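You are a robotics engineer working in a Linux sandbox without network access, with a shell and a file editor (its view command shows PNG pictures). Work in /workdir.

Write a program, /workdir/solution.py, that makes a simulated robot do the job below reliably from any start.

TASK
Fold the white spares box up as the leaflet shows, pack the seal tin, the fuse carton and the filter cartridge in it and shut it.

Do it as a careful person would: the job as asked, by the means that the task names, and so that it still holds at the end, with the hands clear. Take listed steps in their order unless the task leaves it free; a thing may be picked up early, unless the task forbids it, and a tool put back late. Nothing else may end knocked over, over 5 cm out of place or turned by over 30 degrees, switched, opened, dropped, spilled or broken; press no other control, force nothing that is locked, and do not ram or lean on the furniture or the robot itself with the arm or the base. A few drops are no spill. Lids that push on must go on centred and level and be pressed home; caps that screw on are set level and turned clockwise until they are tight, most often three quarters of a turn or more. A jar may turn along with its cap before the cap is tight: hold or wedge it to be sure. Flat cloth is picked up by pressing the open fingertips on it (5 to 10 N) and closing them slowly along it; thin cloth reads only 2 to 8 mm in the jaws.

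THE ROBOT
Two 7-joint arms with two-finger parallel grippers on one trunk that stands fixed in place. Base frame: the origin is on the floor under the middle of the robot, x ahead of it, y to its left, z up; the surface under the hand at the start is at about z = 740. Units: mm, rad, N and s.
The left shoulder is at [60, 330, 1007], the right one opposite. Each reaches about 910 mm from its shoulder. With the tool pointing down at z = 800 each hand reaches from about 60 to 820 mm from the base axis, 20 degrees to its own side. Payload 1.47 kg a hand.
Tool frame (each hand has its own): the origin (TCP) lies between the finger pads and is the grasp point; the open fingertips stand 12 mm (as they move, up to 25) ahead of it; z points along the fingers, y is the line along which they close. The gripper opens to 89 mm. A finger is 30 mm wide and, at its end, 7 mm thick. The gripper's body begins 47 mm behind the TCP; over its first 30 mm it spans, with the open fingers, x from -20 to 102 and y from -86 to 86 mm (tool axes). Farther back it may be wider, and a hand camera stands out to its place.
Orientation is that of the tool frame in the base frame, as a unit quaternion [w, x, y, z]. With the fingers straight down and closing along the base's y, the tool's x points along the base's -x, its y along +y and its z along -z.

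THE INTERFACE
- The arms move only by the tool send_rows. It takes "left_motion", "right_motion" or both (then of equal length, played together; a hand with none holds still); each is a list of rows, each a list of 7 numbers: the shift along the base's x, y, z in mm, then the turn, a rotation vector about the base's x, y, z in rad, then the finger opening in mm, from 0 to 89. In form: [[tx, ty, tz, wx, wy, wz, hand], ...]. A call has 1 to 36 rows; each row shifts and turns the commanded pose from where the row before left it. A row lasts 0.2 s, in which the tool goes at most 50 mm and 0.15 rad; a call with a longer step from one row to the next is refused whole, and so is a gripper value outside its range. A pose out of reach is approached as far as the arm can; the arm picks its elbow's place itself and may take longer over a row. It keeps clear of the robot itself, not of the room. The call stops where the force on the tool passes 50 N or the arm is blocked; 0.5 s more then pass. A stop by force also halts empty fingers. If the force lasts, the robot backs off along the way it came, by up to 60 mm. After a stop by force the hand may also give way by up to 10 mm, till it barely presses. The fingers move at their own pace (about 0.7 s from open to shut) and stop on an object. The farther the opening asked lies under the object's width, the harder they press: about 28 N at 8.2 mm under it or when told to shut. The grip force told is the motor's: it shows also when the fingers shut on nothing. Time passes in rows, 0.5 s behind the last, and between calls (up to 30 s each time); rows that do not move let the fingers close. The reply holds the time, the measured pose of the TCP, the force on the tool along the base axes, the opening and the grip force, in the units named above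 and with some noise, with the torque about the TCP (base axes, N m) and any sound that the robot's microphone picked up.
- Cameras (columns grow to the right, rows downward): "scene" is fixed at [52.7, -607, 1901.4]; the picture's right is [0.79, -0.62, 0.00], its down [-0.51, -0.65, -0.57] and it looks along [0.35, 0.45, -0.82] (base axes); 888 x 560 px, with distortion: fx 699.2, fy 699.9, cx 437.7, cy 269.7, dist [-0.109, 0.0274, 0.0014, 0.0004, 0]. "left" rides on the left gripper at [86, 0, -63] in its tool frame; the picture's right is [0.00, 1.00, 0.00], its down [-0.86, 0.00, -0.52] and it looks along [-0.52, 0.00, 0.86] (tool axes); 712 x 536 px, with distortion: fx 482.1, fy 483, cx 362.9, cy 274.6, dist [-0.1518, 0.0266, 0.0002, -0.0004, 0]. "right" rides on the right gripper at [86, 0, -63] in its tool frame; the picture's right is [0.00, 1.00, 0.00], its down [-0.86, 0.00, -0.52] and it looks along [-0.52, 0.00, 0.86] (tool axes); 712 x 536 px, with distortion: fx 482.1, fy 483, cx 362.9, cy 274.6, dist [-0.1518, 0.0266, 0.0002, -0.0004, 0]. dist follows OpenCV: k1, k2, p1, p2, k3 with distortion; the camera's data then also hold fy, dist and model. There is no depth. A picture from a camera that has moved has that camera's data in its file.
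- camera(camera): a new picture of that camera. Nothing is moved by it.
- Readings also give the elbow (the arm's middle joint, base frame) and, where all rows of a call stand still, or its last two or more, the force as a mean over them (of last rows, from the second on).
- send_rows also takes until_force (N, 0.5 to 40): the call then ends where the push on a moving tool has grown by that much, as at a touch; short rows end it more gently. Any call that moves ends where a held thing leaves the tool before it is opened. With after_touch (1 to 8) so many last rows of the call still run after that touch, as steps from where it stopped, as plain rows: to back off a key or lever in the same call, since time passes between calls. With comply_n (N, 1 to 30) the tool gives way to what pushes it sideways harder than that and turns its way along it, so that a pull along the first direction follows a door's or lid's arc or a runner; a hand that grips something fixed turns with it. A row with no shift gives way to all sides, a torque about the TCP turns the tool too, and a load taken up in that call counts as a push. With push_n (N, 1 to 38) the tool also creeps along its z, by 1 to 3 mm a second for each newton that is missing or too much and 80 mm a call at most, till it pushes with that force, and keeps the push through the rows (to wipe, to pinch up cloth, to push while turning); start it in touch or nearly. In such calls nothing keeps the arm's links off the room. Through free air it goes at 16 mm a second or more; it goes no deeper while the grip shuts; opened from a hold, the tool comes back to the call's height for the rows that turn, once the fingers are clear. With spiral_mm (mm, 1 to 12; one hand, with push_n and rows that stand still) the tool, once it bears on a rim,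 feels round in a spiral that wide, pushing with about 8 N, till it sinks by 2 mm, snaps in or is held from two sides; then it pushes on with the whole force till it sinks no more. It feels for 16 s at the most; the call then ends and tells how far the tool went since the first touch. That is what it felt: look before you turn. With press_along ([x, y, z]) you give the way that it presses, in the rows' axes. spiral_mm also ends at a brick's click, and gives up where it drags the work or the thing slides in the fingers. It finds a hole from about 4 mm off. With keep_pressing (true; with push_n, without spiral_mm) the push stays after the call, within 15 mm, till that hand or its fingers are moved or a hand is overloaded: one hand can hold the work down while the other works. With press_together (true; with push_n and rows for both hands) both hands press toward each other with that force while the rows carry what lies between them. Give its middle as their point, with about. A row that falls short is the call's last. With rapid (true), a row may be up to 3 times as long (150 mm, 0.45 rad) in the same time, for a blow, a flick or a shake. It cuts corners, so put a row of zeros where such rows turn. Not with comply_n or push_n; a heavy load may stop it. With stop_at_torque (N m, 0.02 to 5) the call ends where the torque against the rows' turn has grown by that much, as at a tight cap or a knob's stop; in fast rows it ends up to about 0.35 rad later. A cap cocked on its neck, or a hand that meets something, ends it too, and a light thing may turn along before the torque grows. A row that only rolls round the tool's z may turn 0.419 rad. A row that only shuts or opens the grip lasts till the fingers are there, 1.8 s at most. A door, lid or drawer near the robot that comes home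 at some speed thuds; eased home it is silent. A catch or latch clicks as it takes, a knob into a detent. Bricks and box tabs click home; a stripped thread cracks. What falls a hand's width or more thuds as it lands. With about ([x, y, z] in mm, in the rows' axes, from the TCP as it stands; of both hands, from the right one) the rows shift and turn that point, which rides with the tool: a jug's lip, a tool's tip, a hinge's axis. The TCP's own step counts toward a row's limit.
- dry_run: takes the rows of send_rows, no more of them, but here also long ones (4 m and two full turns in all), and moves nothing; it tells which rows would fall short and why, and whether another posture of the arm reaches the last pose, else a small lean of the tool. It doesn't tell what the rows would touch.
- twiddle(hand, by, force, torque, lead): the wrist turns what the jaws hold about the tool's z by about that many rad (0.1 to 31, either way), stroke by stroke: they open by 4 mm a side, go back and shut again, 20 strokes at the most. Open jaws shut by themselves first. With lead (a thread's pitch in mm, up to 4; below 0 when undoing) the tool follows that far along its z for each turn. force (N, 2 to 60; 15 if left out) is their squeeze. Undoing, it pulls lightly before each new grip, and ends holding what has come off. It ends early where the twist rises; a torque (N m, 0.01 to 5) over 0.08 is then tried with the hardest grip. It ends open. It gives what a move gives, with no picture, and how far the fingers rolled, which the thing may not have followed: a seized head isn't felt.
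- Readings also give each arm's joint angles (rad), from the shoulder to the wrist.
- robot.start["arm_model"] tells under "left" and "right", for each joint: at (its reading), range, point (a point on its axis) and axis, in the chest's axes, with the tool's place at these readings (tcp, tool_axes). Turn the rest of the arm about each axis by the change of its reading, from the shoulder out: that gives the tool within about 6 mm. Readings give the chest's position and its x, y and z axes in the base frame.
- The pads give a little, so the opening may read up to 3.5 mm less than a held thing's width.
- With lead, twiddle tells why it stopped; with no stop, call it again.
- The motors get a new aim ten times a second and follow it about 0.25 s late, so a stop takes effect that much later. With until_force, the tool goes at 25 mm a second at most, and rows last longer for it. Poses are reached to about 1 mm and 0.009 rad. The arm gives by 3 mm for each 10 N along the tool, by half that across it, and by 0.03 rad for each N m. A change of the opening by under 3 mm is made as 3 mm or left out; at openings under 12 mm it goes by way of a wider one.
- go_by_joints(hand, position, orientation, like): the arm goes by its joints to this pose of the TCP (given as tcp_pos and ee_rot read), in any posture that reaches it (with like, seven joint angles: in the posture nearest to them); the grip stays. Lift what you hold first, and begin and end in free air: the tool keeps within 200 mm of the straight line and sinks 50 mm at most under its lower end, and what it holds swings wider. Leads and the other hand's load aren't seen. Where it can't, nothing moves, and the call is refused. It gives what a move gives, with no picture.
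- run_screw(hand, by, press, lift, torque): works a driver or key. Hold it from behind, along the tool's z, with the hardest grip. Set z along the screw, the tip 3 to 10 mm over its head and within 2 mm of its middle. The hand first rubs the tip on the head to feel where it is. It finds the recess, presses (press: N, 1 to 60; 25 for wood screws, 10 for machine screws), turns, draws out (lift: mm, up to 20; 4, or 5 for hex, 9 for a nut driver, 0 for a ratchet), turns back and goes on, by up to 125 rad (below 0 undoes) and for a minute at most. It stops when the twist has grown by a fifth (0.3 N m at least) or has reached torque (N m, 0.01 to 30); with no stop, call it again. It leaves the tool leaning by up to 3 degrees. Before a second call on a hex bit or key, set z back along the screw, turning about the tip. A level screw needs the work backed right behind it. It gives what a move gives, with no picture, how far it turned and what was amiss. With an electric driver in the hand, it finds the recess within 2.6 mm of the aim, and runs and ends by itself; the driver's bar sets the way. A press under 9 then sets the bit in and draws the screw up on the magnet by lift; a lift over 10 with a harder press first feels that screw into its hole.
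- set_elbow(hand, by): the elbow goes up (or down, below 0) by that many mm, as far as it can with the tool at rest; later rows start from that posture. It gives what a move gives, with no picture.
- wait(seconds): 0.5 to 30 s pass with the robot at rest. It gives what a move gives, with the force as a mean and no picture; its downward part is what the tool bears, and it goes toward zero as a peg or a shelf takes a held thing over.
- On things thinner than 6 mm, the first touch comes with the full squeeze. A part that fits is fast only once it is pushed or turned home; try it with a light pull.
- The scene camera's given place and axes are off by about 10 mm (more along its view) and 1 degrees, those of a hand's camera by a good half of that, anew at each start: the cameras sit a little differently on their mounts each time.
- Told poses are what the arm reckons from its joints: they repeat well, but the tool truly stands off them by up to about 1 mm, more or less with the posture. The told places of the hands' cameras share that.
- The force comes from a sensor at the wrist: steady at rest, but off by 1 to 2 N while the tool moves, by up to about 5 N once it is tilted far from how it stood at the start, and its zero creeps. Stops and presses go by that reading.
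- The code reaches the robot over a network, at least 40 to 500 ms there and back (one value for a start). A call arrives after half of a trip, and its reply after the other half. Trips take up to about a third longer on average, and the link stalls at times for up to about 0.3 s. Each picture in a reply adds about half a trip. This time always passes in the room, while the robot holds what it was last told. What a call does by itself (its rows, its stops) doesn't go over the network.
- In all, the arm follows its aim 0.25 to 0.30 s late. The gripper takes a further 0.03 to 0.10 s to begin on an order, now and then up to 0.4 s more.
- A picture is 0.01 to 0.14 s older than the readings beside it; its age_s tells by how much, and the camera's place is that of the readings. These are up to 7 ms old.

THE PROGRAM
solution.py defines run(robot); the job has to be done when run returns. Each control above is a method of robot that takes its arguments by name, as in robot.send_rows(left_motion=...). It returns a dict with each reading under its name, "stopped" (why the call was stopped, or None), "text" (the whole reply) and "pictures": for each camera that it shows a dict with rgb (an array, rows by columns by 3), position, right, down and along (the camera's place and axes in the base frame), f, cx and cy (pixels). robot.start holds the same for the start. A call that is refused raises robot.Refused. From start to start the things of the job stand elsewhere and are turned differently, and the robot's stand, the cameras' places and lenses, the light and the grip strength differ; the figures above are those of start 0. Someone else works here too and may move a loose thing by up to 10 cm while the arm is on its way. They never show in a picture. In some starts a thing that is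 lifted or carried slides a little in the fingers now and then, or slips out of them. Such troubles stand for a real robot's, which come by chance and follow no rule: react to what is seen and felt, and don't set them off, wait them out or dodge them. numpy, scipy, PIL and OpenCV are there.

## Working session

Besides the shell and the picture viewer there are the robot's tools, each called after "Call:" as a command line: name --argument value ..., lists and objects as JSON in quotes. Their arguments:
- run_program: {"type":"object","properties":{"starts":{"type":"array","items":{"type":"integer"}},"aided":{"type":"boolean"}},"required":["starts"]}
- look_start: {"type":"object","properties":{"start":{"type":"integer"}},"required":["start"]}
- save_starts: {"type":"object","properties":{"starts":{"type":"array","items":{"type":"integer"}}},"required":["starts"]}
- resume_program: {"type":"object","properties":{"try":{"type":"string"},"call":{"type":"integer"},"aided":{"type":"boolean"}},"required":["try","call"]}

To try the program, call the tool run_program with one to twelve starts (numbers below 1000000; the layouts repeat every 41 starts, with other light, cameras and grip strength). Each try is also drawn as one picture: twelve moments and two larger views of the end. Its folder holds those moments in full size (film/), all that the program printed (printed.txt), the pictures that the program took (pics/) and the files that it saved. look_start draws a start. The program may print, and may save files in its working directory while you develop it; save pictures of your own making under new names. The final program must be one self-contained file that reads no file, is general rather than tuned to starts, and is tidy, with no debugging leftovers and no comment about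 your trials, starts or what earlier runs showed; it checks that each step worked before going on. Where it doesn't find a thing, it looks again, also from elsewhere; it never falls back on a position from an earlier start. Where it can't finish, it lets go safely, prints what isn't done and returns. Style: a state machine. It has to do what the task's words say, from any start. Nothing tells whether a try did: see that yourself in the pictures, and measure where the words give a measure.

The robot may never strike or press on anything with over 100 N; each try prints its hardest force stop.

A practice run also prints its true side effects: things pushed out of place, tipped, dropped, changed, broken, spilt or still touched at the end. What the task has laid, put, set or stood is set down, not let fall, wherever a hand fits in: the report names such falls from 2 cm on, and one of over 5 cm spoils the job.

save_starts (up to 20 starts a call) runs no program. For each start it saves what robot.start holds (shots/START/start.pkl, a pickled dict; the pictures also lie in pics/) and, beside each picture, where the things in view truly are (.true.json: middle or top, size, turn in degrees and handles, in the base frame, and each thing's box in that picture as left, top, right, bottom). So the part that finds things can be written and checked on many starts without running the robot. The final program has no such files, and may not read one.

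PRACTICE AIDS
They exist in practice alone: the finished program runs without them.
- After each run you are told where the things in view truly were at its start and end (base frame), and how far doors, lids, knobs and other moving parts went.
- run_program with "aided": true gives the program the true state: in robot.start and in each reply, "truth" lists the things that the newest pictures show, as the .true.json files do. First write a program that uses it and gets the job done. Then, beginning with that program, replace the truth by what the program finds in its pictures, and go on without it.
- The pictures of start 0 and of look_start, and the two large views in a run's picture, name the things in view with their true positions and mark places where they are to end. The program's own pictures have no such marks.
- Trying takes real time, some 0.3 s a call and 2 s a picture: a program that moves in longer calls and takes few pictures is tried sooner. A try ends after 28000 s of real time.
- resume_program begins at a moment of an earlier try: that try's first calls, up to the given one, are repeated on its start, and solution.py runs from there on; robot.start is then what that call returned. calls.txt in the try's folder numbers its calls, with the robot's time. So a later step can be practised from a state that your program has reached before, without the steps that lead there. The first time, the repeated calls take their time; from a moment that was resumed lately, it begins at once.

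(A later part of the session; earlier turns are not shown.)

```bash
cd /workdir; wc -l src/*.py; cat src/a_base.py
```

```text
  327 src/a_base.py
  252 src/b_see.py
  128 src/c_room.py
  226 src/d_fold.py
   50 src/dbg.py
  163 src/e_lid.py
  492 src/f_job.py
 1638 total
"""Folds the white spares box, packs the three spares into it and shuts it."""
import re
from collections import Counter, namedtuple
from contextlib import suppress
from functools import partial
from itertools import groupby, permutations, product, takewhile

import cv2
import numpy as np
from scipy.ndimage import distance_transform_edt, gaussian_filter1d
from scipy.optimize import least_squares
from scipy.spatial import cKDTree
from scipy.spatial.transform import Rotation

# ---------------------------------------------------------------- geometry

X, Y, Z = np.eye(3)
TABLE = 740.0
HANDS = ('left', 'right')
OUTWARD = {'left': 1, 'right': -1}
SHOULDER = {hand: np.array([60, 330 * OUTWARD[hand], 1007]) for hand in HANDS}
STIFFNESS = 1.6                         # N/mm, of a fingertip in contact

Pose = namedtuple('Pose', 'p R g')      # TCP, tool axes, finger opening


class Trouble(Exception):
    """A step did not work."""


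class OutOfReach(Trouble):
    """A hand fell short of its way."""


def vec(*v):
    return np.array(v, float)


def unit(v):
    v = np.asarray(v, float)
    return v / np.linalg.norm(v)


def sin(deg):
    return np.sin(np.radians(deg))


def cos(deg):
    return np.cos(np.radians(deg))


def wrap(deg):
    return (deg + 180) % 360 - 180


def beyond(value, limit):
    return np.maximum(value - limit, 0)


def turn(axis, deg):
    return Rotation.from_rotvec(unit(axis) * np.radians(deg)).as_matrix()


def axes(z, x):
    """Axes with the given z, and x as near to the given one as can be."""
    z = unit(z)
    x = unit(x - z * (x @ z))
    return np.column_stack([x, np.cross(z, x), z])


def leaning(toward, deg):
    """Finger direction of a hand whose wrist leans over that way."""
    return -toward * sin(deg) - Z * cos(deg)


def tip_ahead(g):
    """How far the fingertips stand ahead of the TCP at this opening."""
    return float(np.interp(g, [0, 10, 30, 50, 70, 89], [24.6, 25, 24.9, 22.8, 19, 12.1]))


def tip_of(pose, finger=None):
    """Point between the fingertips, or the pad's tip of the finger on the side `finger`."""
    across = 0 if finger is None else np.sign(pose.R[:, 1] @ finger) * pose.g / 2
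    return pose.p + pose.R @ vec(0, across, tip_ahead(pose.g))


def tip_at(point, R, g, finger=None):
    """The pose that brings tip_of to this point."""
    return Pose(point - tip_of(Pose(np.zeros(3), R, g), finger), R, g)


def moved(pose, by, g=None):
    return Pose(pose.p + by, pose.R, pose.g if g is None else g)


def stretch(hand, pose):
    """Distance from shoulder to wrist that a pose takes; the arm spans from 170 to 649 mm."""
    arm = pose.p - 247 * pose.R[:, 2] - SHOULDER[hand]
    along = arm @ pose.R[:, 2]
    return np.hypot(along, np.sqrt(np.sum(arm * arm, axis=-1) - along ** 2) - 76)


def hand_balls(pose):
    """Middles and radii of balls that cover a hand, its camera and its wrist."""
    finger = [(pose.g / 2 + 4, 8, 16), (pose.g / 2 + 8, -18, 18), (pose.g / 2.7 + 38, -50, 18), (25, -68, 32)]
    balls = np.array([*((0, side * y, z, radius) for side in (1, -1) for y, z, radius in finger),
                      *((0, 0, z, 46) for z in range(-100, -290, -45)),
                      (-44, 0, -97, 28), (60, 0, -103, 18), (89, 0, -80, 28)])
    return pose.p + balls[:, :3] @ pose.R.T, balls[:, 3]


def clearance(one, other):
    (p, r), (q, s) = hand_balls(one), hand_balls(other)
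    return np.min(np.linalg.norm(p[:, None] - q, axis=-1) - r[:, None] - s)


class Place:
    """Where a thing lies. For the box: the middle of its base, A toward the lid, L to the left of that."""

    def __init__(self, x, y, deg):
        self.o, self.deg = vec(x, y, TABLE), deg
        self.R = turn(Z, deg)
        self.A, self.L = self.R[:, 0], self.R[:, 1]

    def at(self, a, l, z=0):
        return self.o + self.R @ vec(a, l, z)

    def world(self, points):
        return self.o + points @ self.R.T

    def local(self, points):
        return (points - self.o) @ self.R


# ---------------------------------------------------------------- arms

class Arms:
    """Moves the hands along lists of poses and keeps what they were last told."""

    def __init__(self, robot):
        self.robot = robot
        self.read = dict(robot.start)
        self.aim, self.strain, self.heard = {}, {}, ''
        for hand in HANDS:
            self.aim[hand] = self.pose(hand)._replace(g=min(89.0, self.width(hand)))

    def pose(self, hand):
        w, x, y, z = self.read[hand + '_ee_rot']
        return Pose(vec(*self.read[hand + '_tcp_pos']), Rotation.from_quat([x, y, z, w]).as_matrix(),
                    self.width(hand))

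    def width(self, hand):
        return self.read[hand + '_width']

    def force(self, hand):
        return vec(*self.read[hand + '_wrist_force'])

    def sync(self, hand):
        self.aim[hand] = self.pose(hand)._replace(g=self.aim[hand].g)

    def note(self, reply):
        self.read.update(reply)
        self.heard += str(reply.get('heard', ''))
        for hand in HANDS:
            if any(key.startswith(hand + ' hand out of reach') for key in reply):
                raise OutOfReach('the %s hand cannot reach there' % hand)
        return reply

    def wait(self, seconds):
        self.note(self.robot.wait(seconds=seconds))

    def settle(self, hand, pose, like=(0.2, -0.5, 0.0, 2.2, -0.1, 0.9, 0.3)):
        """Goes to the pose in a posture like that: as a rule, with the elbow up and the wrist in the middle of its range."""
        x, y, z, w = Rotation.from_matrix(pose.R).as_quat().tolist()
        self.note(self.robot.go_by_joints(hand=hand, position=pose.p.tolist(), orientation=[w, x, y, z], like=list(like)))
        self.sync(hand)

    def _stations(self, paths, step, swing):
        """The poses after each row, with equally many for both hands."""
        legs = max(len(path) for path in paths.values())
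        paths = {h: [self.aim[h], *path] + [path[-1]] * (legs - len(path)) for h, path in paths.items()}
        out = {h: [] for h in paths}
        for i in range(legs):
            spin = {h: Rotation.from_matrix(p[i + 1].R @ p[i].R.T).as_rotvec() for h, p in paths.items()}
            rows = max(max(np.linalg.norm(p[i + 1].p - p[i].p) / step, np.linalg.norm(spin[h]) / swing)
                       for h, p in paths.items())
            rows = max(1, int(np.ceil(rows - 1e-6)))
            for h, p in paths.items():
                a, b = p[i], p[i + 1]
                for t in np.arange(1, rows + 1) / rows:
                    R = Rotation.from_rotvec(spin[h] * t).as_matrix() @ a.R
                    out[h].append(Pose(a.p + (b.p - a.p) * t, R, a.g + (b.g - a.g) * t))
        return out

    @staticmethod
    def _rows(start, stations):
        return [[float(v) for v in (*(b.p - a.p), *Rotation.from_matrix(b.R @ a.R.T).as_rotvec(), b.g)]
                for a, b in zip([start, *stations], stations)]

    def send(self, paths, step=40, swing=0.14, rest=0, **options):
        """Plays the paths ({hand: poses}); gives the reason of a stop and what was left undone."""
        todo = self._stations(paths, step, swing)
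        todo = {h: s + s[-1:] * rest for h, s in todo.items()}
        while any(todo.values()):
            rows = {h + '_motion': self._rows(self.aim[h], s[:36]) for h, s in todo.items()}
            why = self.note(self.robot.send_rows(**rows, **options))['stopped']
            if why:
                row = re.search(r'row (\d+)', why)
                done = int(row.group(1)) - 1 if row else 0
                for h, s in todo.items():
                    self.aim[h] = s[min(done, len(s) - 1)]
                    if "on the row's line" in why:
                        way = s[-1].p - s[0].p
                        way = way / max(np.linalg.norm(way), 1e-6)
                        self.aim[h] = moved(self.aim[h], way * ((self.pose(h).p - self.aim[h].p) @ way))
                    else:
                        self.sync(h)
                return why, {h: s[done:] for h, s in todo.items()}
            for h, s in todo.items():
                self.aim[h] = s[:36][-1]
            todo = {h: s[36:] for h, s in todo.items()}
        return None, todo

    def follow(self, paths, **options):
        """Plays the paths to their end; a flap that slips off the fingers is no reason to stop."""
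        for _ in range(6):
            why, paths = self.send(paths, **options)
            if why is None:
                return
            if 'left the tool' not in why:
                break
        raise Trouble('the arm was stopped ' + why)

    def go(self, hand, *path, **options):
        self.follow({hand: list(path)}, **options)

    def shift(self, hand, by, g=None, **options):
        self.go(hand, moved(self.aim[hand], by, g), **options)

    def lower(self, hand, depth, sure, force, step):
        """Creeps down until something is felt, and gives the depth reached. Above `sure` it tries again, harder."""
        top, goal = self.pose(hand).p[2], moved(self.aim[hand], -Z * depth)
        for limit in (force, 2 * force):
            if top - self.pose(hand).p[2] < sure:
                self.send({hand: [goal]}, step=step, until_force=limit)
        return top - self.pose(hand).p[2]

    def press(self, hand, force):
        """Presses straight down, eases off what that drags sideways, and keeps on pressing until this hand is moved."""
        free, ease = self.force(hand), np.zeros(3)
        self.strain[hand] = -Z * force / STIFFNESS
        for rows, may_ease in ((4, True), (3, True), (3, False), (3, False)):
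            stopped = self.note(self.robot.send_rows(
                **{hand + '_motion': [[*(ease / rows).tolist(), 0, 0, 0, float(self.aim[hand].g)]] * rows},
                push_n=force, keep_pressing=True, press_along=[0.0, 0.0, -1.0]))['stopped']
            self.sync(hand)
            self.strain[hand] += ease
            felt = self.force(hand) - free
            ease = felt * vec(1, 1, 0) / STIFFNESS * (may_ease and np.hypot(*felt[:2]) > 2)
            if not stopped and not ease.any():
                return
        raise Trouble('the %s hand finds no hold' % hand)

    def release(self, *hands, aside=0):
        """Takes presses back the way they were built up, so that nothing is dragged along."""
        paths = {h: [moved(self.aim[h], Z * 8 + aside - self.strain.pop(h))] for h in hands if h in self.strain}
        if paths:
            self.follow(paths, step=12)
        for hand in paths:
            self.sync(hand)

    @staticmethod
    def heading(hand, R):
        """Which way the camera side points, counted without a jump over the wrist's whole range."""
        upright = Rotation.align_vectors([-Z], [R[:, 2]])[0].apply(R[:, 0])
        shift = 25 * OUTWARD[hand]
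        return wrap(np.degrees(np.arctan2(upright[1], upright[0])) + shift) - shift

    def route(self, hand, goal, over, wide):
        """Up to the height `over`, across in a bow that is so wide, and down to the goal."""
        start = self.aim[hand]
        a, b = (moved(p, Z * max(0, TABLE + over - tip_of(p)[2])) for p in (start, goal))
        first, last = self.heading(hand, a.R), self.heading(hand, b.R)
        path = [a]
        for t in (0.25, 0.5, 0.75):
            z = unit(a.R[:, 2] * (1 - t) + b.R[:, 2] * t)
            level = axes(-Z, turn(Z, first + (last - first) * t) @ X)
            R = Rotation.align_vectors([z], [-Z])[0].as_matrix() @ level
            bow = vec(0, OUTWARD[hand], 0.5) * wide
            path.append(Pose(a.p + (b.p - a.p) * t + bow, R, a.g + (b.g - a.g) * t))
        return path + [b, goal]

    def risk(self, plan):
        """A cost that grows as the hands come near each other in these moves."""
        now, cost = dict(self.aim), 0
        for paths in plan:
            for poses in zip(*self._stations(paths, 30, 0.15).values()):
                now.update(zip(paths, poses))
                cost += beyond(22, clearance(*now.values())) ** 2
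        return cost

    def travel(self, goals, over=90):
        """Takes the hands ({hand: pose}) through free air: together or in turn, whichever keeps them apart."""
        self.release(*goals)
        turns = [[list(goals)], *([[hand] for hand in order] for order in permutations(goals) if len(goals) > 1)]
        ways = list(product(turns, (0, 100)))
        while True:
            plans = [[{h: self.route(h, goals[h], over, wide) for h in hands} for hands in order] for order, wide in ways]
            best = np.argmin([self.risk(plan) + 50 * rank for rank, plan in enumerate(plans)])
            try:
                for paths in plans[best]:
                    self.follow(paths, step=48, swing=0.145)
                return
            except OutOfReach:
                del ways[best]
                if len(ways) < len(turns):
                    raise
            finally:
                for hand in goals:
                    self.sync(hand)

    def reach_round(self, goals):
        """Travels with the left elbow swung outward, so that the right wrist finds room beside that forearm."""
        high = moved(goals['left'], Z * 100)
        self.travel({**goals, 'left': high}, over=120)
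        self.settle('left', high, (-0.2, 0.6, 0.7, 1.7, -0.4, 1.2, self.read['left_joint angles'][6]))
        self.go('left', goals['left'], step=25)
```

```bash
cd /workdir; cat src/d_fold.py
```

```text
# ---------------------------------------------------------------- folding the tray
# The blank lies with its lid away from the robot. One hand holds it down, the other one folds.

MID = CARD / 2                          # height of the creases over the table
HAND_AT = {1: 'left', -1: 'right'}


class Flap(namedtuple('Flap', 'hinge out length camera')):
    """A point under a panel's crease, the way out to its edge, and the camera's side of the hand that folds it."""

    def pad(self, out, z, lean, g, finger=1):
        """The tip of the outer (or, with -1, the inner) pad at this place beside the crease."""
        R = axes(leaning(self.out, lean), self.camera)
        return tip_at(self.hinge + self.out * out + Z * z, R, g, self.out * finger)

    def above(self):
        return self.pad(self.length + 10, 25, 5, 45)


def over_hold(point, toward, lean, camera, g):
    return tip_at(point + Z * 25, axes(leaning(toward, lean), camera), g)


def hold(arms, hand, force):
    """Comes down from a pose of over_hold and keeps the card pressed."""
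    arms.shift(hand, -Z * 13, step=12)
    arms.press(hand, force)


def bear_on(arms, hand, way, push, free):
    """Moves on along `way` until the finger pushes with about that force, and only lightly on the table."""
    for _ in range(4):
        felt = arms.force(hand) - free
        missing = push + felt @ way
        if abs(missing) < 1.2 and felt[2] < 8:
            return
        arms.shift(hand, way * np.clip(missing / STIFFNESS, -4, 5) + Z * beyond(felt[2], 6) / 5, step=2)
    if (free - arms.force(hand)) @ way < push / 2:
        raise Trouble('the finger found no edge to bear on')


def roll_up(arms, hand, flap):
    """Takes the pad, and by friction the edge that it bears on, up round the flap's crease."""
    start = tip_of(arms.aim[hand], flap.out) - flap.hinge
    radius, floor, g = start @ flap.out, start[2], arms.aim[hand].g
    arms.go(hand, *(flap.pad(radius * cos(t), floor + radius * sin(t), 5 + t / 4, g) for t in range(5, 51, 5)), step=6)


def lift_flap(arms, hand, flap, push=10):
    """Lays a pad against the edge of a flap that lies flat, and rolls it up; harder, if the edge slips off.

    Gives the table's height and the force without load.
    """
    for push in (push, push + 3, push + 5):
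        arms.go(hand, flap.above(), flap.pad(flap.length + 10, 4, 5, 45), step=12)
        free = arms.force(hand)
        arms.lower(hand, 7, tip_of(arms.pose(hand), flap.out)[2] - TABLE - 2, force=2, step=0.8)
        floor = tip_of(arms.aim[hand], flap.out)[2] - TABLE
        down = moved(arms.aim[hand], -Z * 1.2 - flap.out)
        arms.go(hand, down, moved(down, -flap.out * (8 + push / STIFFNESS)), step=2.5)
        bear_on(arms, hand, -flap.out, push, free)
        roll_up(arms, hand, flap)
        if (arms.force(hand) - free) @ flap.out > 3:
            break
    return floor, free


def fold_over(arms, hand, flap, top, g=45):
    """Lets a lifted flap sink back, gets under its edge and pushes it round to the angle `top`."""
    r = flap.length

    def pushing(t):
        lean = np.interp(t, [40, 90, 150], [10, 18, 28])
        under = np.interp(t, [20, 80, 110, 150], [11, 14, 13, 6])
        if t > 90 - lean:
            out, z = (r - under) * cos(t), (r - under) * sin(t)
        else:
            out, z = r * cos(t) - under * sin(lean), r * sin(t) - under * cos(lean)
        return flap.pad(out + MID * sin(t), max(3.5, MID + z - MID * cos(t)), lean, np.interp(t, [90, 130], [g, 14]))

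    arms.go(hand, flap.pad(r * cos(50) + 10, r * sin(50) + 6, 15, g), flap.pad(r + 8, 30, 10, g),
            flap.pad(r + 6, 3.5, 10, g), step=14)
    arms.go(hand, *map(pushing, range(10, min(top, 140) + 1, 10)), step=8)
    if top > 140:
        arms.go(hand, pushing(top), step=2)


def stand_up(arms, hand, flap, top):
    """Folds a flat flap so far over that it springs back to about upright."""
    lift_flap(arms, hand, flap)
    fold_over(arms, hand, flap, top)
    r = flap.length
    arms.go(hand, flap.pad(-22, r - 14, 25, 20), flap.pad(2, r - 5, 20, 45), flap.pad(22, r + 8, 20, 45), step=12)


def side_wall(box, side):
    return Flap(box.at(0, side * 81.5), box.L * side, 49.5, box.A)


def over_base(box, side):
    """Where the other hand holds while this side is worked on."""
    return over_hold(box.at(0, -side * 12), -box.L * side, 25, -box.L * side, 50)


def at_ear(box, side, end, along, inward, back=0):
    """The inner pad's tip beside an ear's crease, with the outer finger just outside the side wall."""
    out = box.L * side
    g = max(12, (inward + 7) / cos(22))
    point = box.at(end * (63 + along), side * (81.5 - inward), max(8, 3.5 + g * sin(22)))
    R = axes(leaning(out, 22), box.A)
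    return tip_at(point - R[:, 2] * back, R, g, -out)


def over_ear(box, side, end):
    return at_ear(box, side, end, 56, -36, 65)


def fold_ear(arms, box, side, end):
    """Sweeps an ear round with the inner finger, while the outer one backs the side wall."""
    sweep = [(56, -10), (54, 6), (47, 20), (37, 30), (22, 37), (0, 37), (-22, 31), (-38, 23)]
    for path, step in (([(56, -36, 2)], 15), (sweep, 9), ([(-52, 26), (-78, 26), (-78, 26, 55)], 14)):
        arms.go(HAND_AT[side], *(at_ear(box, side, end, *p) for p in path), step=step)


def straighten(arms, box, side):
    """Pushes a side wall upright again, which its ears have levered outward."""
    path = [(30, 60), (24, 35), (0, 35), (20, 38), (24, 70)]
    arms.go(HAND_AT[side], *(side_wall(box, side).pad(*p, 20, 30) for p in path), step=15)


def inner_wall(box):
    return Flap(box.at(-118, 0), -box.A, 52.5, box.L)


def front_wall(box):
    return Flap(box.at(-66.5, 0), -box.A, 58, box.L)


def behind_front(box):
    """Where the left hand holds while the front wall is raised."""
    return over_hold(box.at(32, 0), box.A, 30, box.L, 0)


def crease_front(arms, box):
    """Creases the top of the front wall, then the wall's foot."""
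    wall = front_wall(box)
    floor, free = lift_flap(arms, 'right', inner_wall(box), 8)
    fold_over(arms, 'right', inner_wall(box), 110)
    arms.go('right', wall.pad(63, 34, 8, 65), wall.pad(63, 5, 5, 65), step=9)
    arms.go('right', wall.pad(63, floor - 0.9, 5, 65), step=2)
    arms.shift('right', box.A * 9, step=2.5)
    bear_on(arms, 'right', box.A, 9, free)
    roll_up(arms, 'right', wall)
    fold_over(arms, 'right', wall, 90, 65)
    arms.go('right', wall.pad(45, 45, 20, 65), wall.pad(60, 100, 20, 65), step=15)


def on_back_ears(box, z, g):
    return tip_at(box.at(68, 0, z), axes(leaning(box.A, 15), box.A), g)


def hold_sides(arms, box):
    """Presses both back ears down, which stands the sides upright and levels the front ears."""
    arms.go('left', on_back_ears(box, 60, 89), step=12)
    arms.go('left', on_back_ears(box, 55, 86), on_back_ears(box, 49.5, 70), step=1.5)
    arms.press('left', 13)


def rolling(box, out, z, lean, g, aside=0):
    """The right hand's inner pad at the front wall. Leaning `aside`, it leaves room for the left hand."""
    R = turn(box.A, aside) @ axes(leaning(-box.A, lean), box.L)
    return tip_at(box.at(-66.5 - out, -25, z + 15 * sin(aside)), R, g, box.A)


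def before_front(box):
    return rolling(box, 66, 112, 25, 60)


def roll_inner_wall(arms, box):
    """Rolls the inner wall over the ears with one finger, while the other one backs the front wall."""
    def round_crease(t, r):
        out, z = -8 - r * cos(t) - MID * sin(t), 53 - r * sin(t) + MID * cos(t)
        lean = np.interp(t, [0, 30, 65], [30, 22, 0])
        return rolling(box, out, z, lean, (2.5 - out) / cos(lean))

    arms.go('right', rolling(box, 66, 74, 25, 60), step=25)
    arms.go('right', *(rolling(box, *p, 28, 62) for p in [(48, 74), (24, 78), (0, 78), (-25, 75), (-44, 68)]), step=7)
    arms.go('right', *(round_crease(t, 36 + t / 20) for t in range(-10, 61, 10)), step=5)
    squeeze = [(-31, 19, 34, 0), (-33, 13, 36, 10), (-35, 6, 38, 22), (-27, 6, 30, 22), (-20, 6, 22, 22), (-4, 6, 0, 22)]
    arms.go('right', *(rolling(box, out, z, 0, g, aside) for out, z, g, aside in squeeze), step=3, rest=2)
    if arms.width('right') > 21:
        raise Trouble('the inner wall did not come down')


def on_wall_top(box, z, aside=0):
    return tip_at(box.at(-62, 52 + aside, z + 15 * sin(40)), axes(leaning(box.L, 40), box.L), 0)


def press_tabs(arms, box):
    """The left hand presses the front wall's top, while the right one lets the tabs find their slots."""
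    arms.release('left')
    arms.go('left', on_back_ears(box, 90, 89), step=20)
    arms.go('left', moved(on_wall_top(box, 105, 50), box.A * 70), on_wall_top(box, 80, 15), on_wall_top(box, 60))
    for force in (27, 36):
        arms.press('left', force)
        for g in (0, 17):
            arms.shift('right', 0 * Z, g, rest=3)
        if 'click' in arms.heard:
            break
    arms.go('right', rolling(box, -19, 10, 0, 32, 22), rolling(box, -19, 70, 0, 32, 22), step=15)
    arms.release('left')


def fold_poses(box):
    """The poses in folding that take the longest and the shortest reach."""
    for side in (1, -1):
        yield HAND_AT[side], over_ear(box, side, 1)
        yield HAND_AT[side], at_ear(box, side, 1, 47, 20)
        yield HAND_AT[side], at_ear(box, side, -1, 56, -36)
        yield HAND_AT[-side], over_base(box, side)
    yield 'left', behind_front(box)
    yield 'left', on_back_ears(box, 80, 89)
    yield 'right', rolling(box, -35, 6, 0, 38)
    yield 'right', over_spare(box.at(34, 0), box.deg, 56, 70)
```

```bash
cd /workdir; cat src/e_lid.py
```

```text
# ---------------------------------------------------------------- the lid
# The tray stands with its lid to the robot's left. The right hand holds it, the left one works the lid.

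def wing(box, side):
    return Flap(box.at(191, side * 75), box.L * side, 43.5, box.A)


def tuck(box):
    return Flap(box.at(237, 0), box.A, 42, -box.L)


def over_lid(box):
    """Where the right hand holds while the wings and the tuck are creased."""
    return over_hold(box.at(135, 0), -box.A, 30, -box.A, 56)


def crease_tuck(arms, box):
    """Creases the tuck only so far that it clears the table and still glides into the box."""
    lift_flap(arms, 'left', tuck(box))
    fold_over(arms, 'left', tuck(box), 100)
    arms.go('left', tuck(box).pad(30, 45, 15, 45), tuck(box).pad(32, 70, 15, 45), step=14)


def on_front_wall(box, z, g, l=0):
    return tip_at(box.at(-62.5, l, z), axes(-Z, -box.L), g)


def pinch_front(arms, box, l=0):
    arms.go('right', on_front_wall(box, 31, 32, l=l), step=12)
    arms.go('right', on_front_wall(box, 31, 0, l=l), rest=3)
    if not 6 < arms.width('right') < 14:
        raise Trouble('the front wall is not between the fingers')


def unpinch(arms):
    arms.shift('right', 0 * Z, 32, rest=1)
    arms.shift('right', Z * 40, step=20)


def on_wing(box, t, g, back=0):
    """The hand round the near wing, when lid and back wall have swung up together by t degrees."""
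    swing = turn(-box.L, t)
    R = swing @ axes(leaning(box.A, 45), box.A)
    point = box.at(66.5, 0, MID) + swing @ (box.A * 108 + box.L * 75 + Z * 21)
    return tip_at(point - R[:, 2] * back, R, 3)._replace(g=g)


def swing_lid(arms, box):
    """Creases the foot of the back wall, so that the lid comes to rest off the table."""
    arms.go('left', on_wing(box, 0, 30), step=12)
    arms.go('left', on_wing(box, 0, 0), rest=3)
    if not 1.5 < arms.width('left') < 6:
        raise Trouble('the wing is not between the fingers')
    arms.go('left', *(on_wing(box, t, 0) for t in (10, 20, 30, 40, 50, 58, 64, 55, 45, 35, 27)), step=12, swing=0.1)
    arms.go('left', on_wing(box, 27, 30), rest=1)
    arms.go('left', on_wing(box, 27, 30, 60), step=15)


def stick(box, a, z, lean, g=0):
    """The leading edge of the left hand's finger that faces the front wall, at this place."""
    R = axes(leaning(box.A, lean), -box.L)
    return tip_at(box.at(a, 0, z) + R[:, 1] * np.sign(R[:, 1] @ box.A) * 7, R, g, -box.A)


def behind_lid(box, wall, t, r, lean, g=0):
    """That fingertip on the outside of the lid, r from its crease, with back wall and lid raised to these angles."""
    a = 66.5 + 51 * cos(wall) + r * cos(t) + MID * sin(t)
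    z = MID + 51 * sin(wall) + r * sin(t) - MID * cos(t)
    if t + lean < 90:
        under = 119.5 - r
        a, z = a + under * (cos(t) - sin(lean)), z + under * (sin(t) - cos(lean))
    return stick(box, a, z, lean, g)


def astride_lid(box, t, g=70):
    """One finger on the lid, the other one backing the back wall."""
    return behind_lid(box, 90, t, np.interp(t, [147, 155], [56, 62.3]) / sin(t - 90), 35, g)


def thumb(box, a, z, lean):
    """The right hand's fingers at the front, with the inner edge of their tips at this place."""
    R = axes(leaning(-box.A, lean), -box.A)
    return tip_at(box.at(a, 0, z) + R[:, 0] * 15, R, 40)


def bring_lid_over(arms, box):
    """Pushes the lid up, gets under the back wall and stands it up, then tips the lid over the tray."""
    arms.travel({'right': thumb(box, -58, 78, 25), 'left': stick(box, 268, 70, 45)}, over=190)
    hold(arms, 'right', 15)
    rise = [(20, 24, 102), (25, 35, 100), (30, 45, 102), (38, 60, 104), (46, 75, 105), (53, 88, 106)]
    arms.go('left', stick(box, 240, 48, 45), *(behind_lid(box, *p, 45) for p in rise), step=15)
    arms.go('left', *(stick(box, a, z, 48) for a, z in [(120, 115), (126, 60), (124, 16)]), step=15)
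    arms.go('left', *(stick(box, 68 + 40 * cos(t), 40 * sin(t), 48) for t in (24, 35, 50, 65, 80, 91)), step=7)
    tip = [(90, 2, 45), (94, 20, 45), (102, 40, 45), (117, 52, 42), (132, 62, 38), (147, 69, 35)]
    arms.go('left', *(behind_lid(box, 90, *p) for p in tip), step=8)
    arms.go('left', *(astride_lid(box, 147, g) for g in (0, 25, 50, 70)), step=4)


def tuck_in(arms, box):
    """Bends the tuck back and lowers the lid, until the tuck's edge is behind the front wall."""
    arms.release('right', aside=-box.A * 14)
    arms.go('right', thumb(box, -112, 78, 25), thumb(box, -112, 115, 12), step=15)
    arms.go('left', astride_lid(box, 150), astride_lid(box, 155), step=8)
    bend = [(-76, 115), (-66.5, 95), (-62, 88), (-55, 83), (-47, 80)]
    arms.go('right', *(thumb(box, *p, 12) for p in bend), step=8)
    arms.follow({'left': [astride_lid(box, t) for t in (159, 163, 167)],
                 'right': [thumb(box, *p, 12) for p in [(-47, 72), (-48, 65), (-50, 60)]]}, step=4)
    arms.go('right', thumb(box, -62, 62, 12), thumb(box, -80, 70, 12), thumb(box, -80, 100, 12), step=10)


def press_lid(arms, box):
    """Takes the lid nearly down and presses it home. Tells whether it came flush with the front wall."""
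    arms.go('left', astride_lid(box, 172), astride_lid(box, 175), step=4)
    arms.go('right', thumb(box, -42, 100, 0), thumb(box, -42, 72, 0), step=15)
    flush = 12 < arms.lower('right', 24, 14, force=12, step=3) < 22
    arms.shift('left', Z * 30 + box.A * 30, step=8)
    arms.shift('right', Z * 10, step=3)
    arms.follow({hand: [moved(arms.aim[hand], Z * 130 + Y * 40 * OUTWARD[hand])] for hand in HANDS}, step=25)
    return flush


def shut_poses(box):
    """The poses in shutting that take the longest reach."""
    yield 'right', over_lid(box)
    yield 'right', on_front_wall(box, 70, 32, l=-55)
    yield 'right', thumb(box, -42, 100, 0)
    yield 'left', wing(box, -1).above()
    yield 'left', astride_lid(box, 167)


# ---------------------------------------------------------------- carrying and dragging

def over_spare(point, heading, width, z, g=None):
    """The hand upright, so that its tips stand z over the point once they have shut to this width."""
    return tip_at(point + Z * z, axes(-Z, turn(Z, heading) @ X), width)._replace(g=width - 9 if g is None else g)


def finger_room(name, place, heading, others):
    """How far the open fingers round a spare stay from the points of other things."""
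    inner = SPARES[name].width / 2 + 6
    fingers = np.vstack([patch(-15, 15, side * inner, side * (inner + 11), pitch=5) for side in (1, -1)])
    return gap(Place(*place.o[:2], heading).world(fingers), others)


def on_blank(hand, place, middle, z):
    """Shut fingers over the blank at `place`, set so that they stand well when it is at `middle`."""
    point = middle.o + Y * 108 * OUTWARD[hand]
    reach = (point - SHOULDER[hand]) * (1, 1, 0)
    R = axes(leaning(-unit(reach), np.interp(np.linalg.norm(reach), [540, 700], [0, 20])), reach)
    return tip_at(place.world(middle.local(point)) + Z * z, place.R @ middle.R.T @ R, 0)


def slide_blank(arms, way):
    """Presses both hands on the blank and leads it through these places."""
    middle = Place(*np.mean([numbers(way[0]), numbers(way[-1])], axis=0))
    for hand in HANDS:
        hold(arms, hand, 10)
    offset = {h: arms.aim[h].p - on_blank(h, way[0], middle, 0).p for h in HANDS}
    arms.follow({h: [moved(on_blank(h, place, middle, 0), offset[h]) for place in way[1:]] for h in HANDS},
                step=14, swing=0.08)
    arms.release(*HANDS)
```

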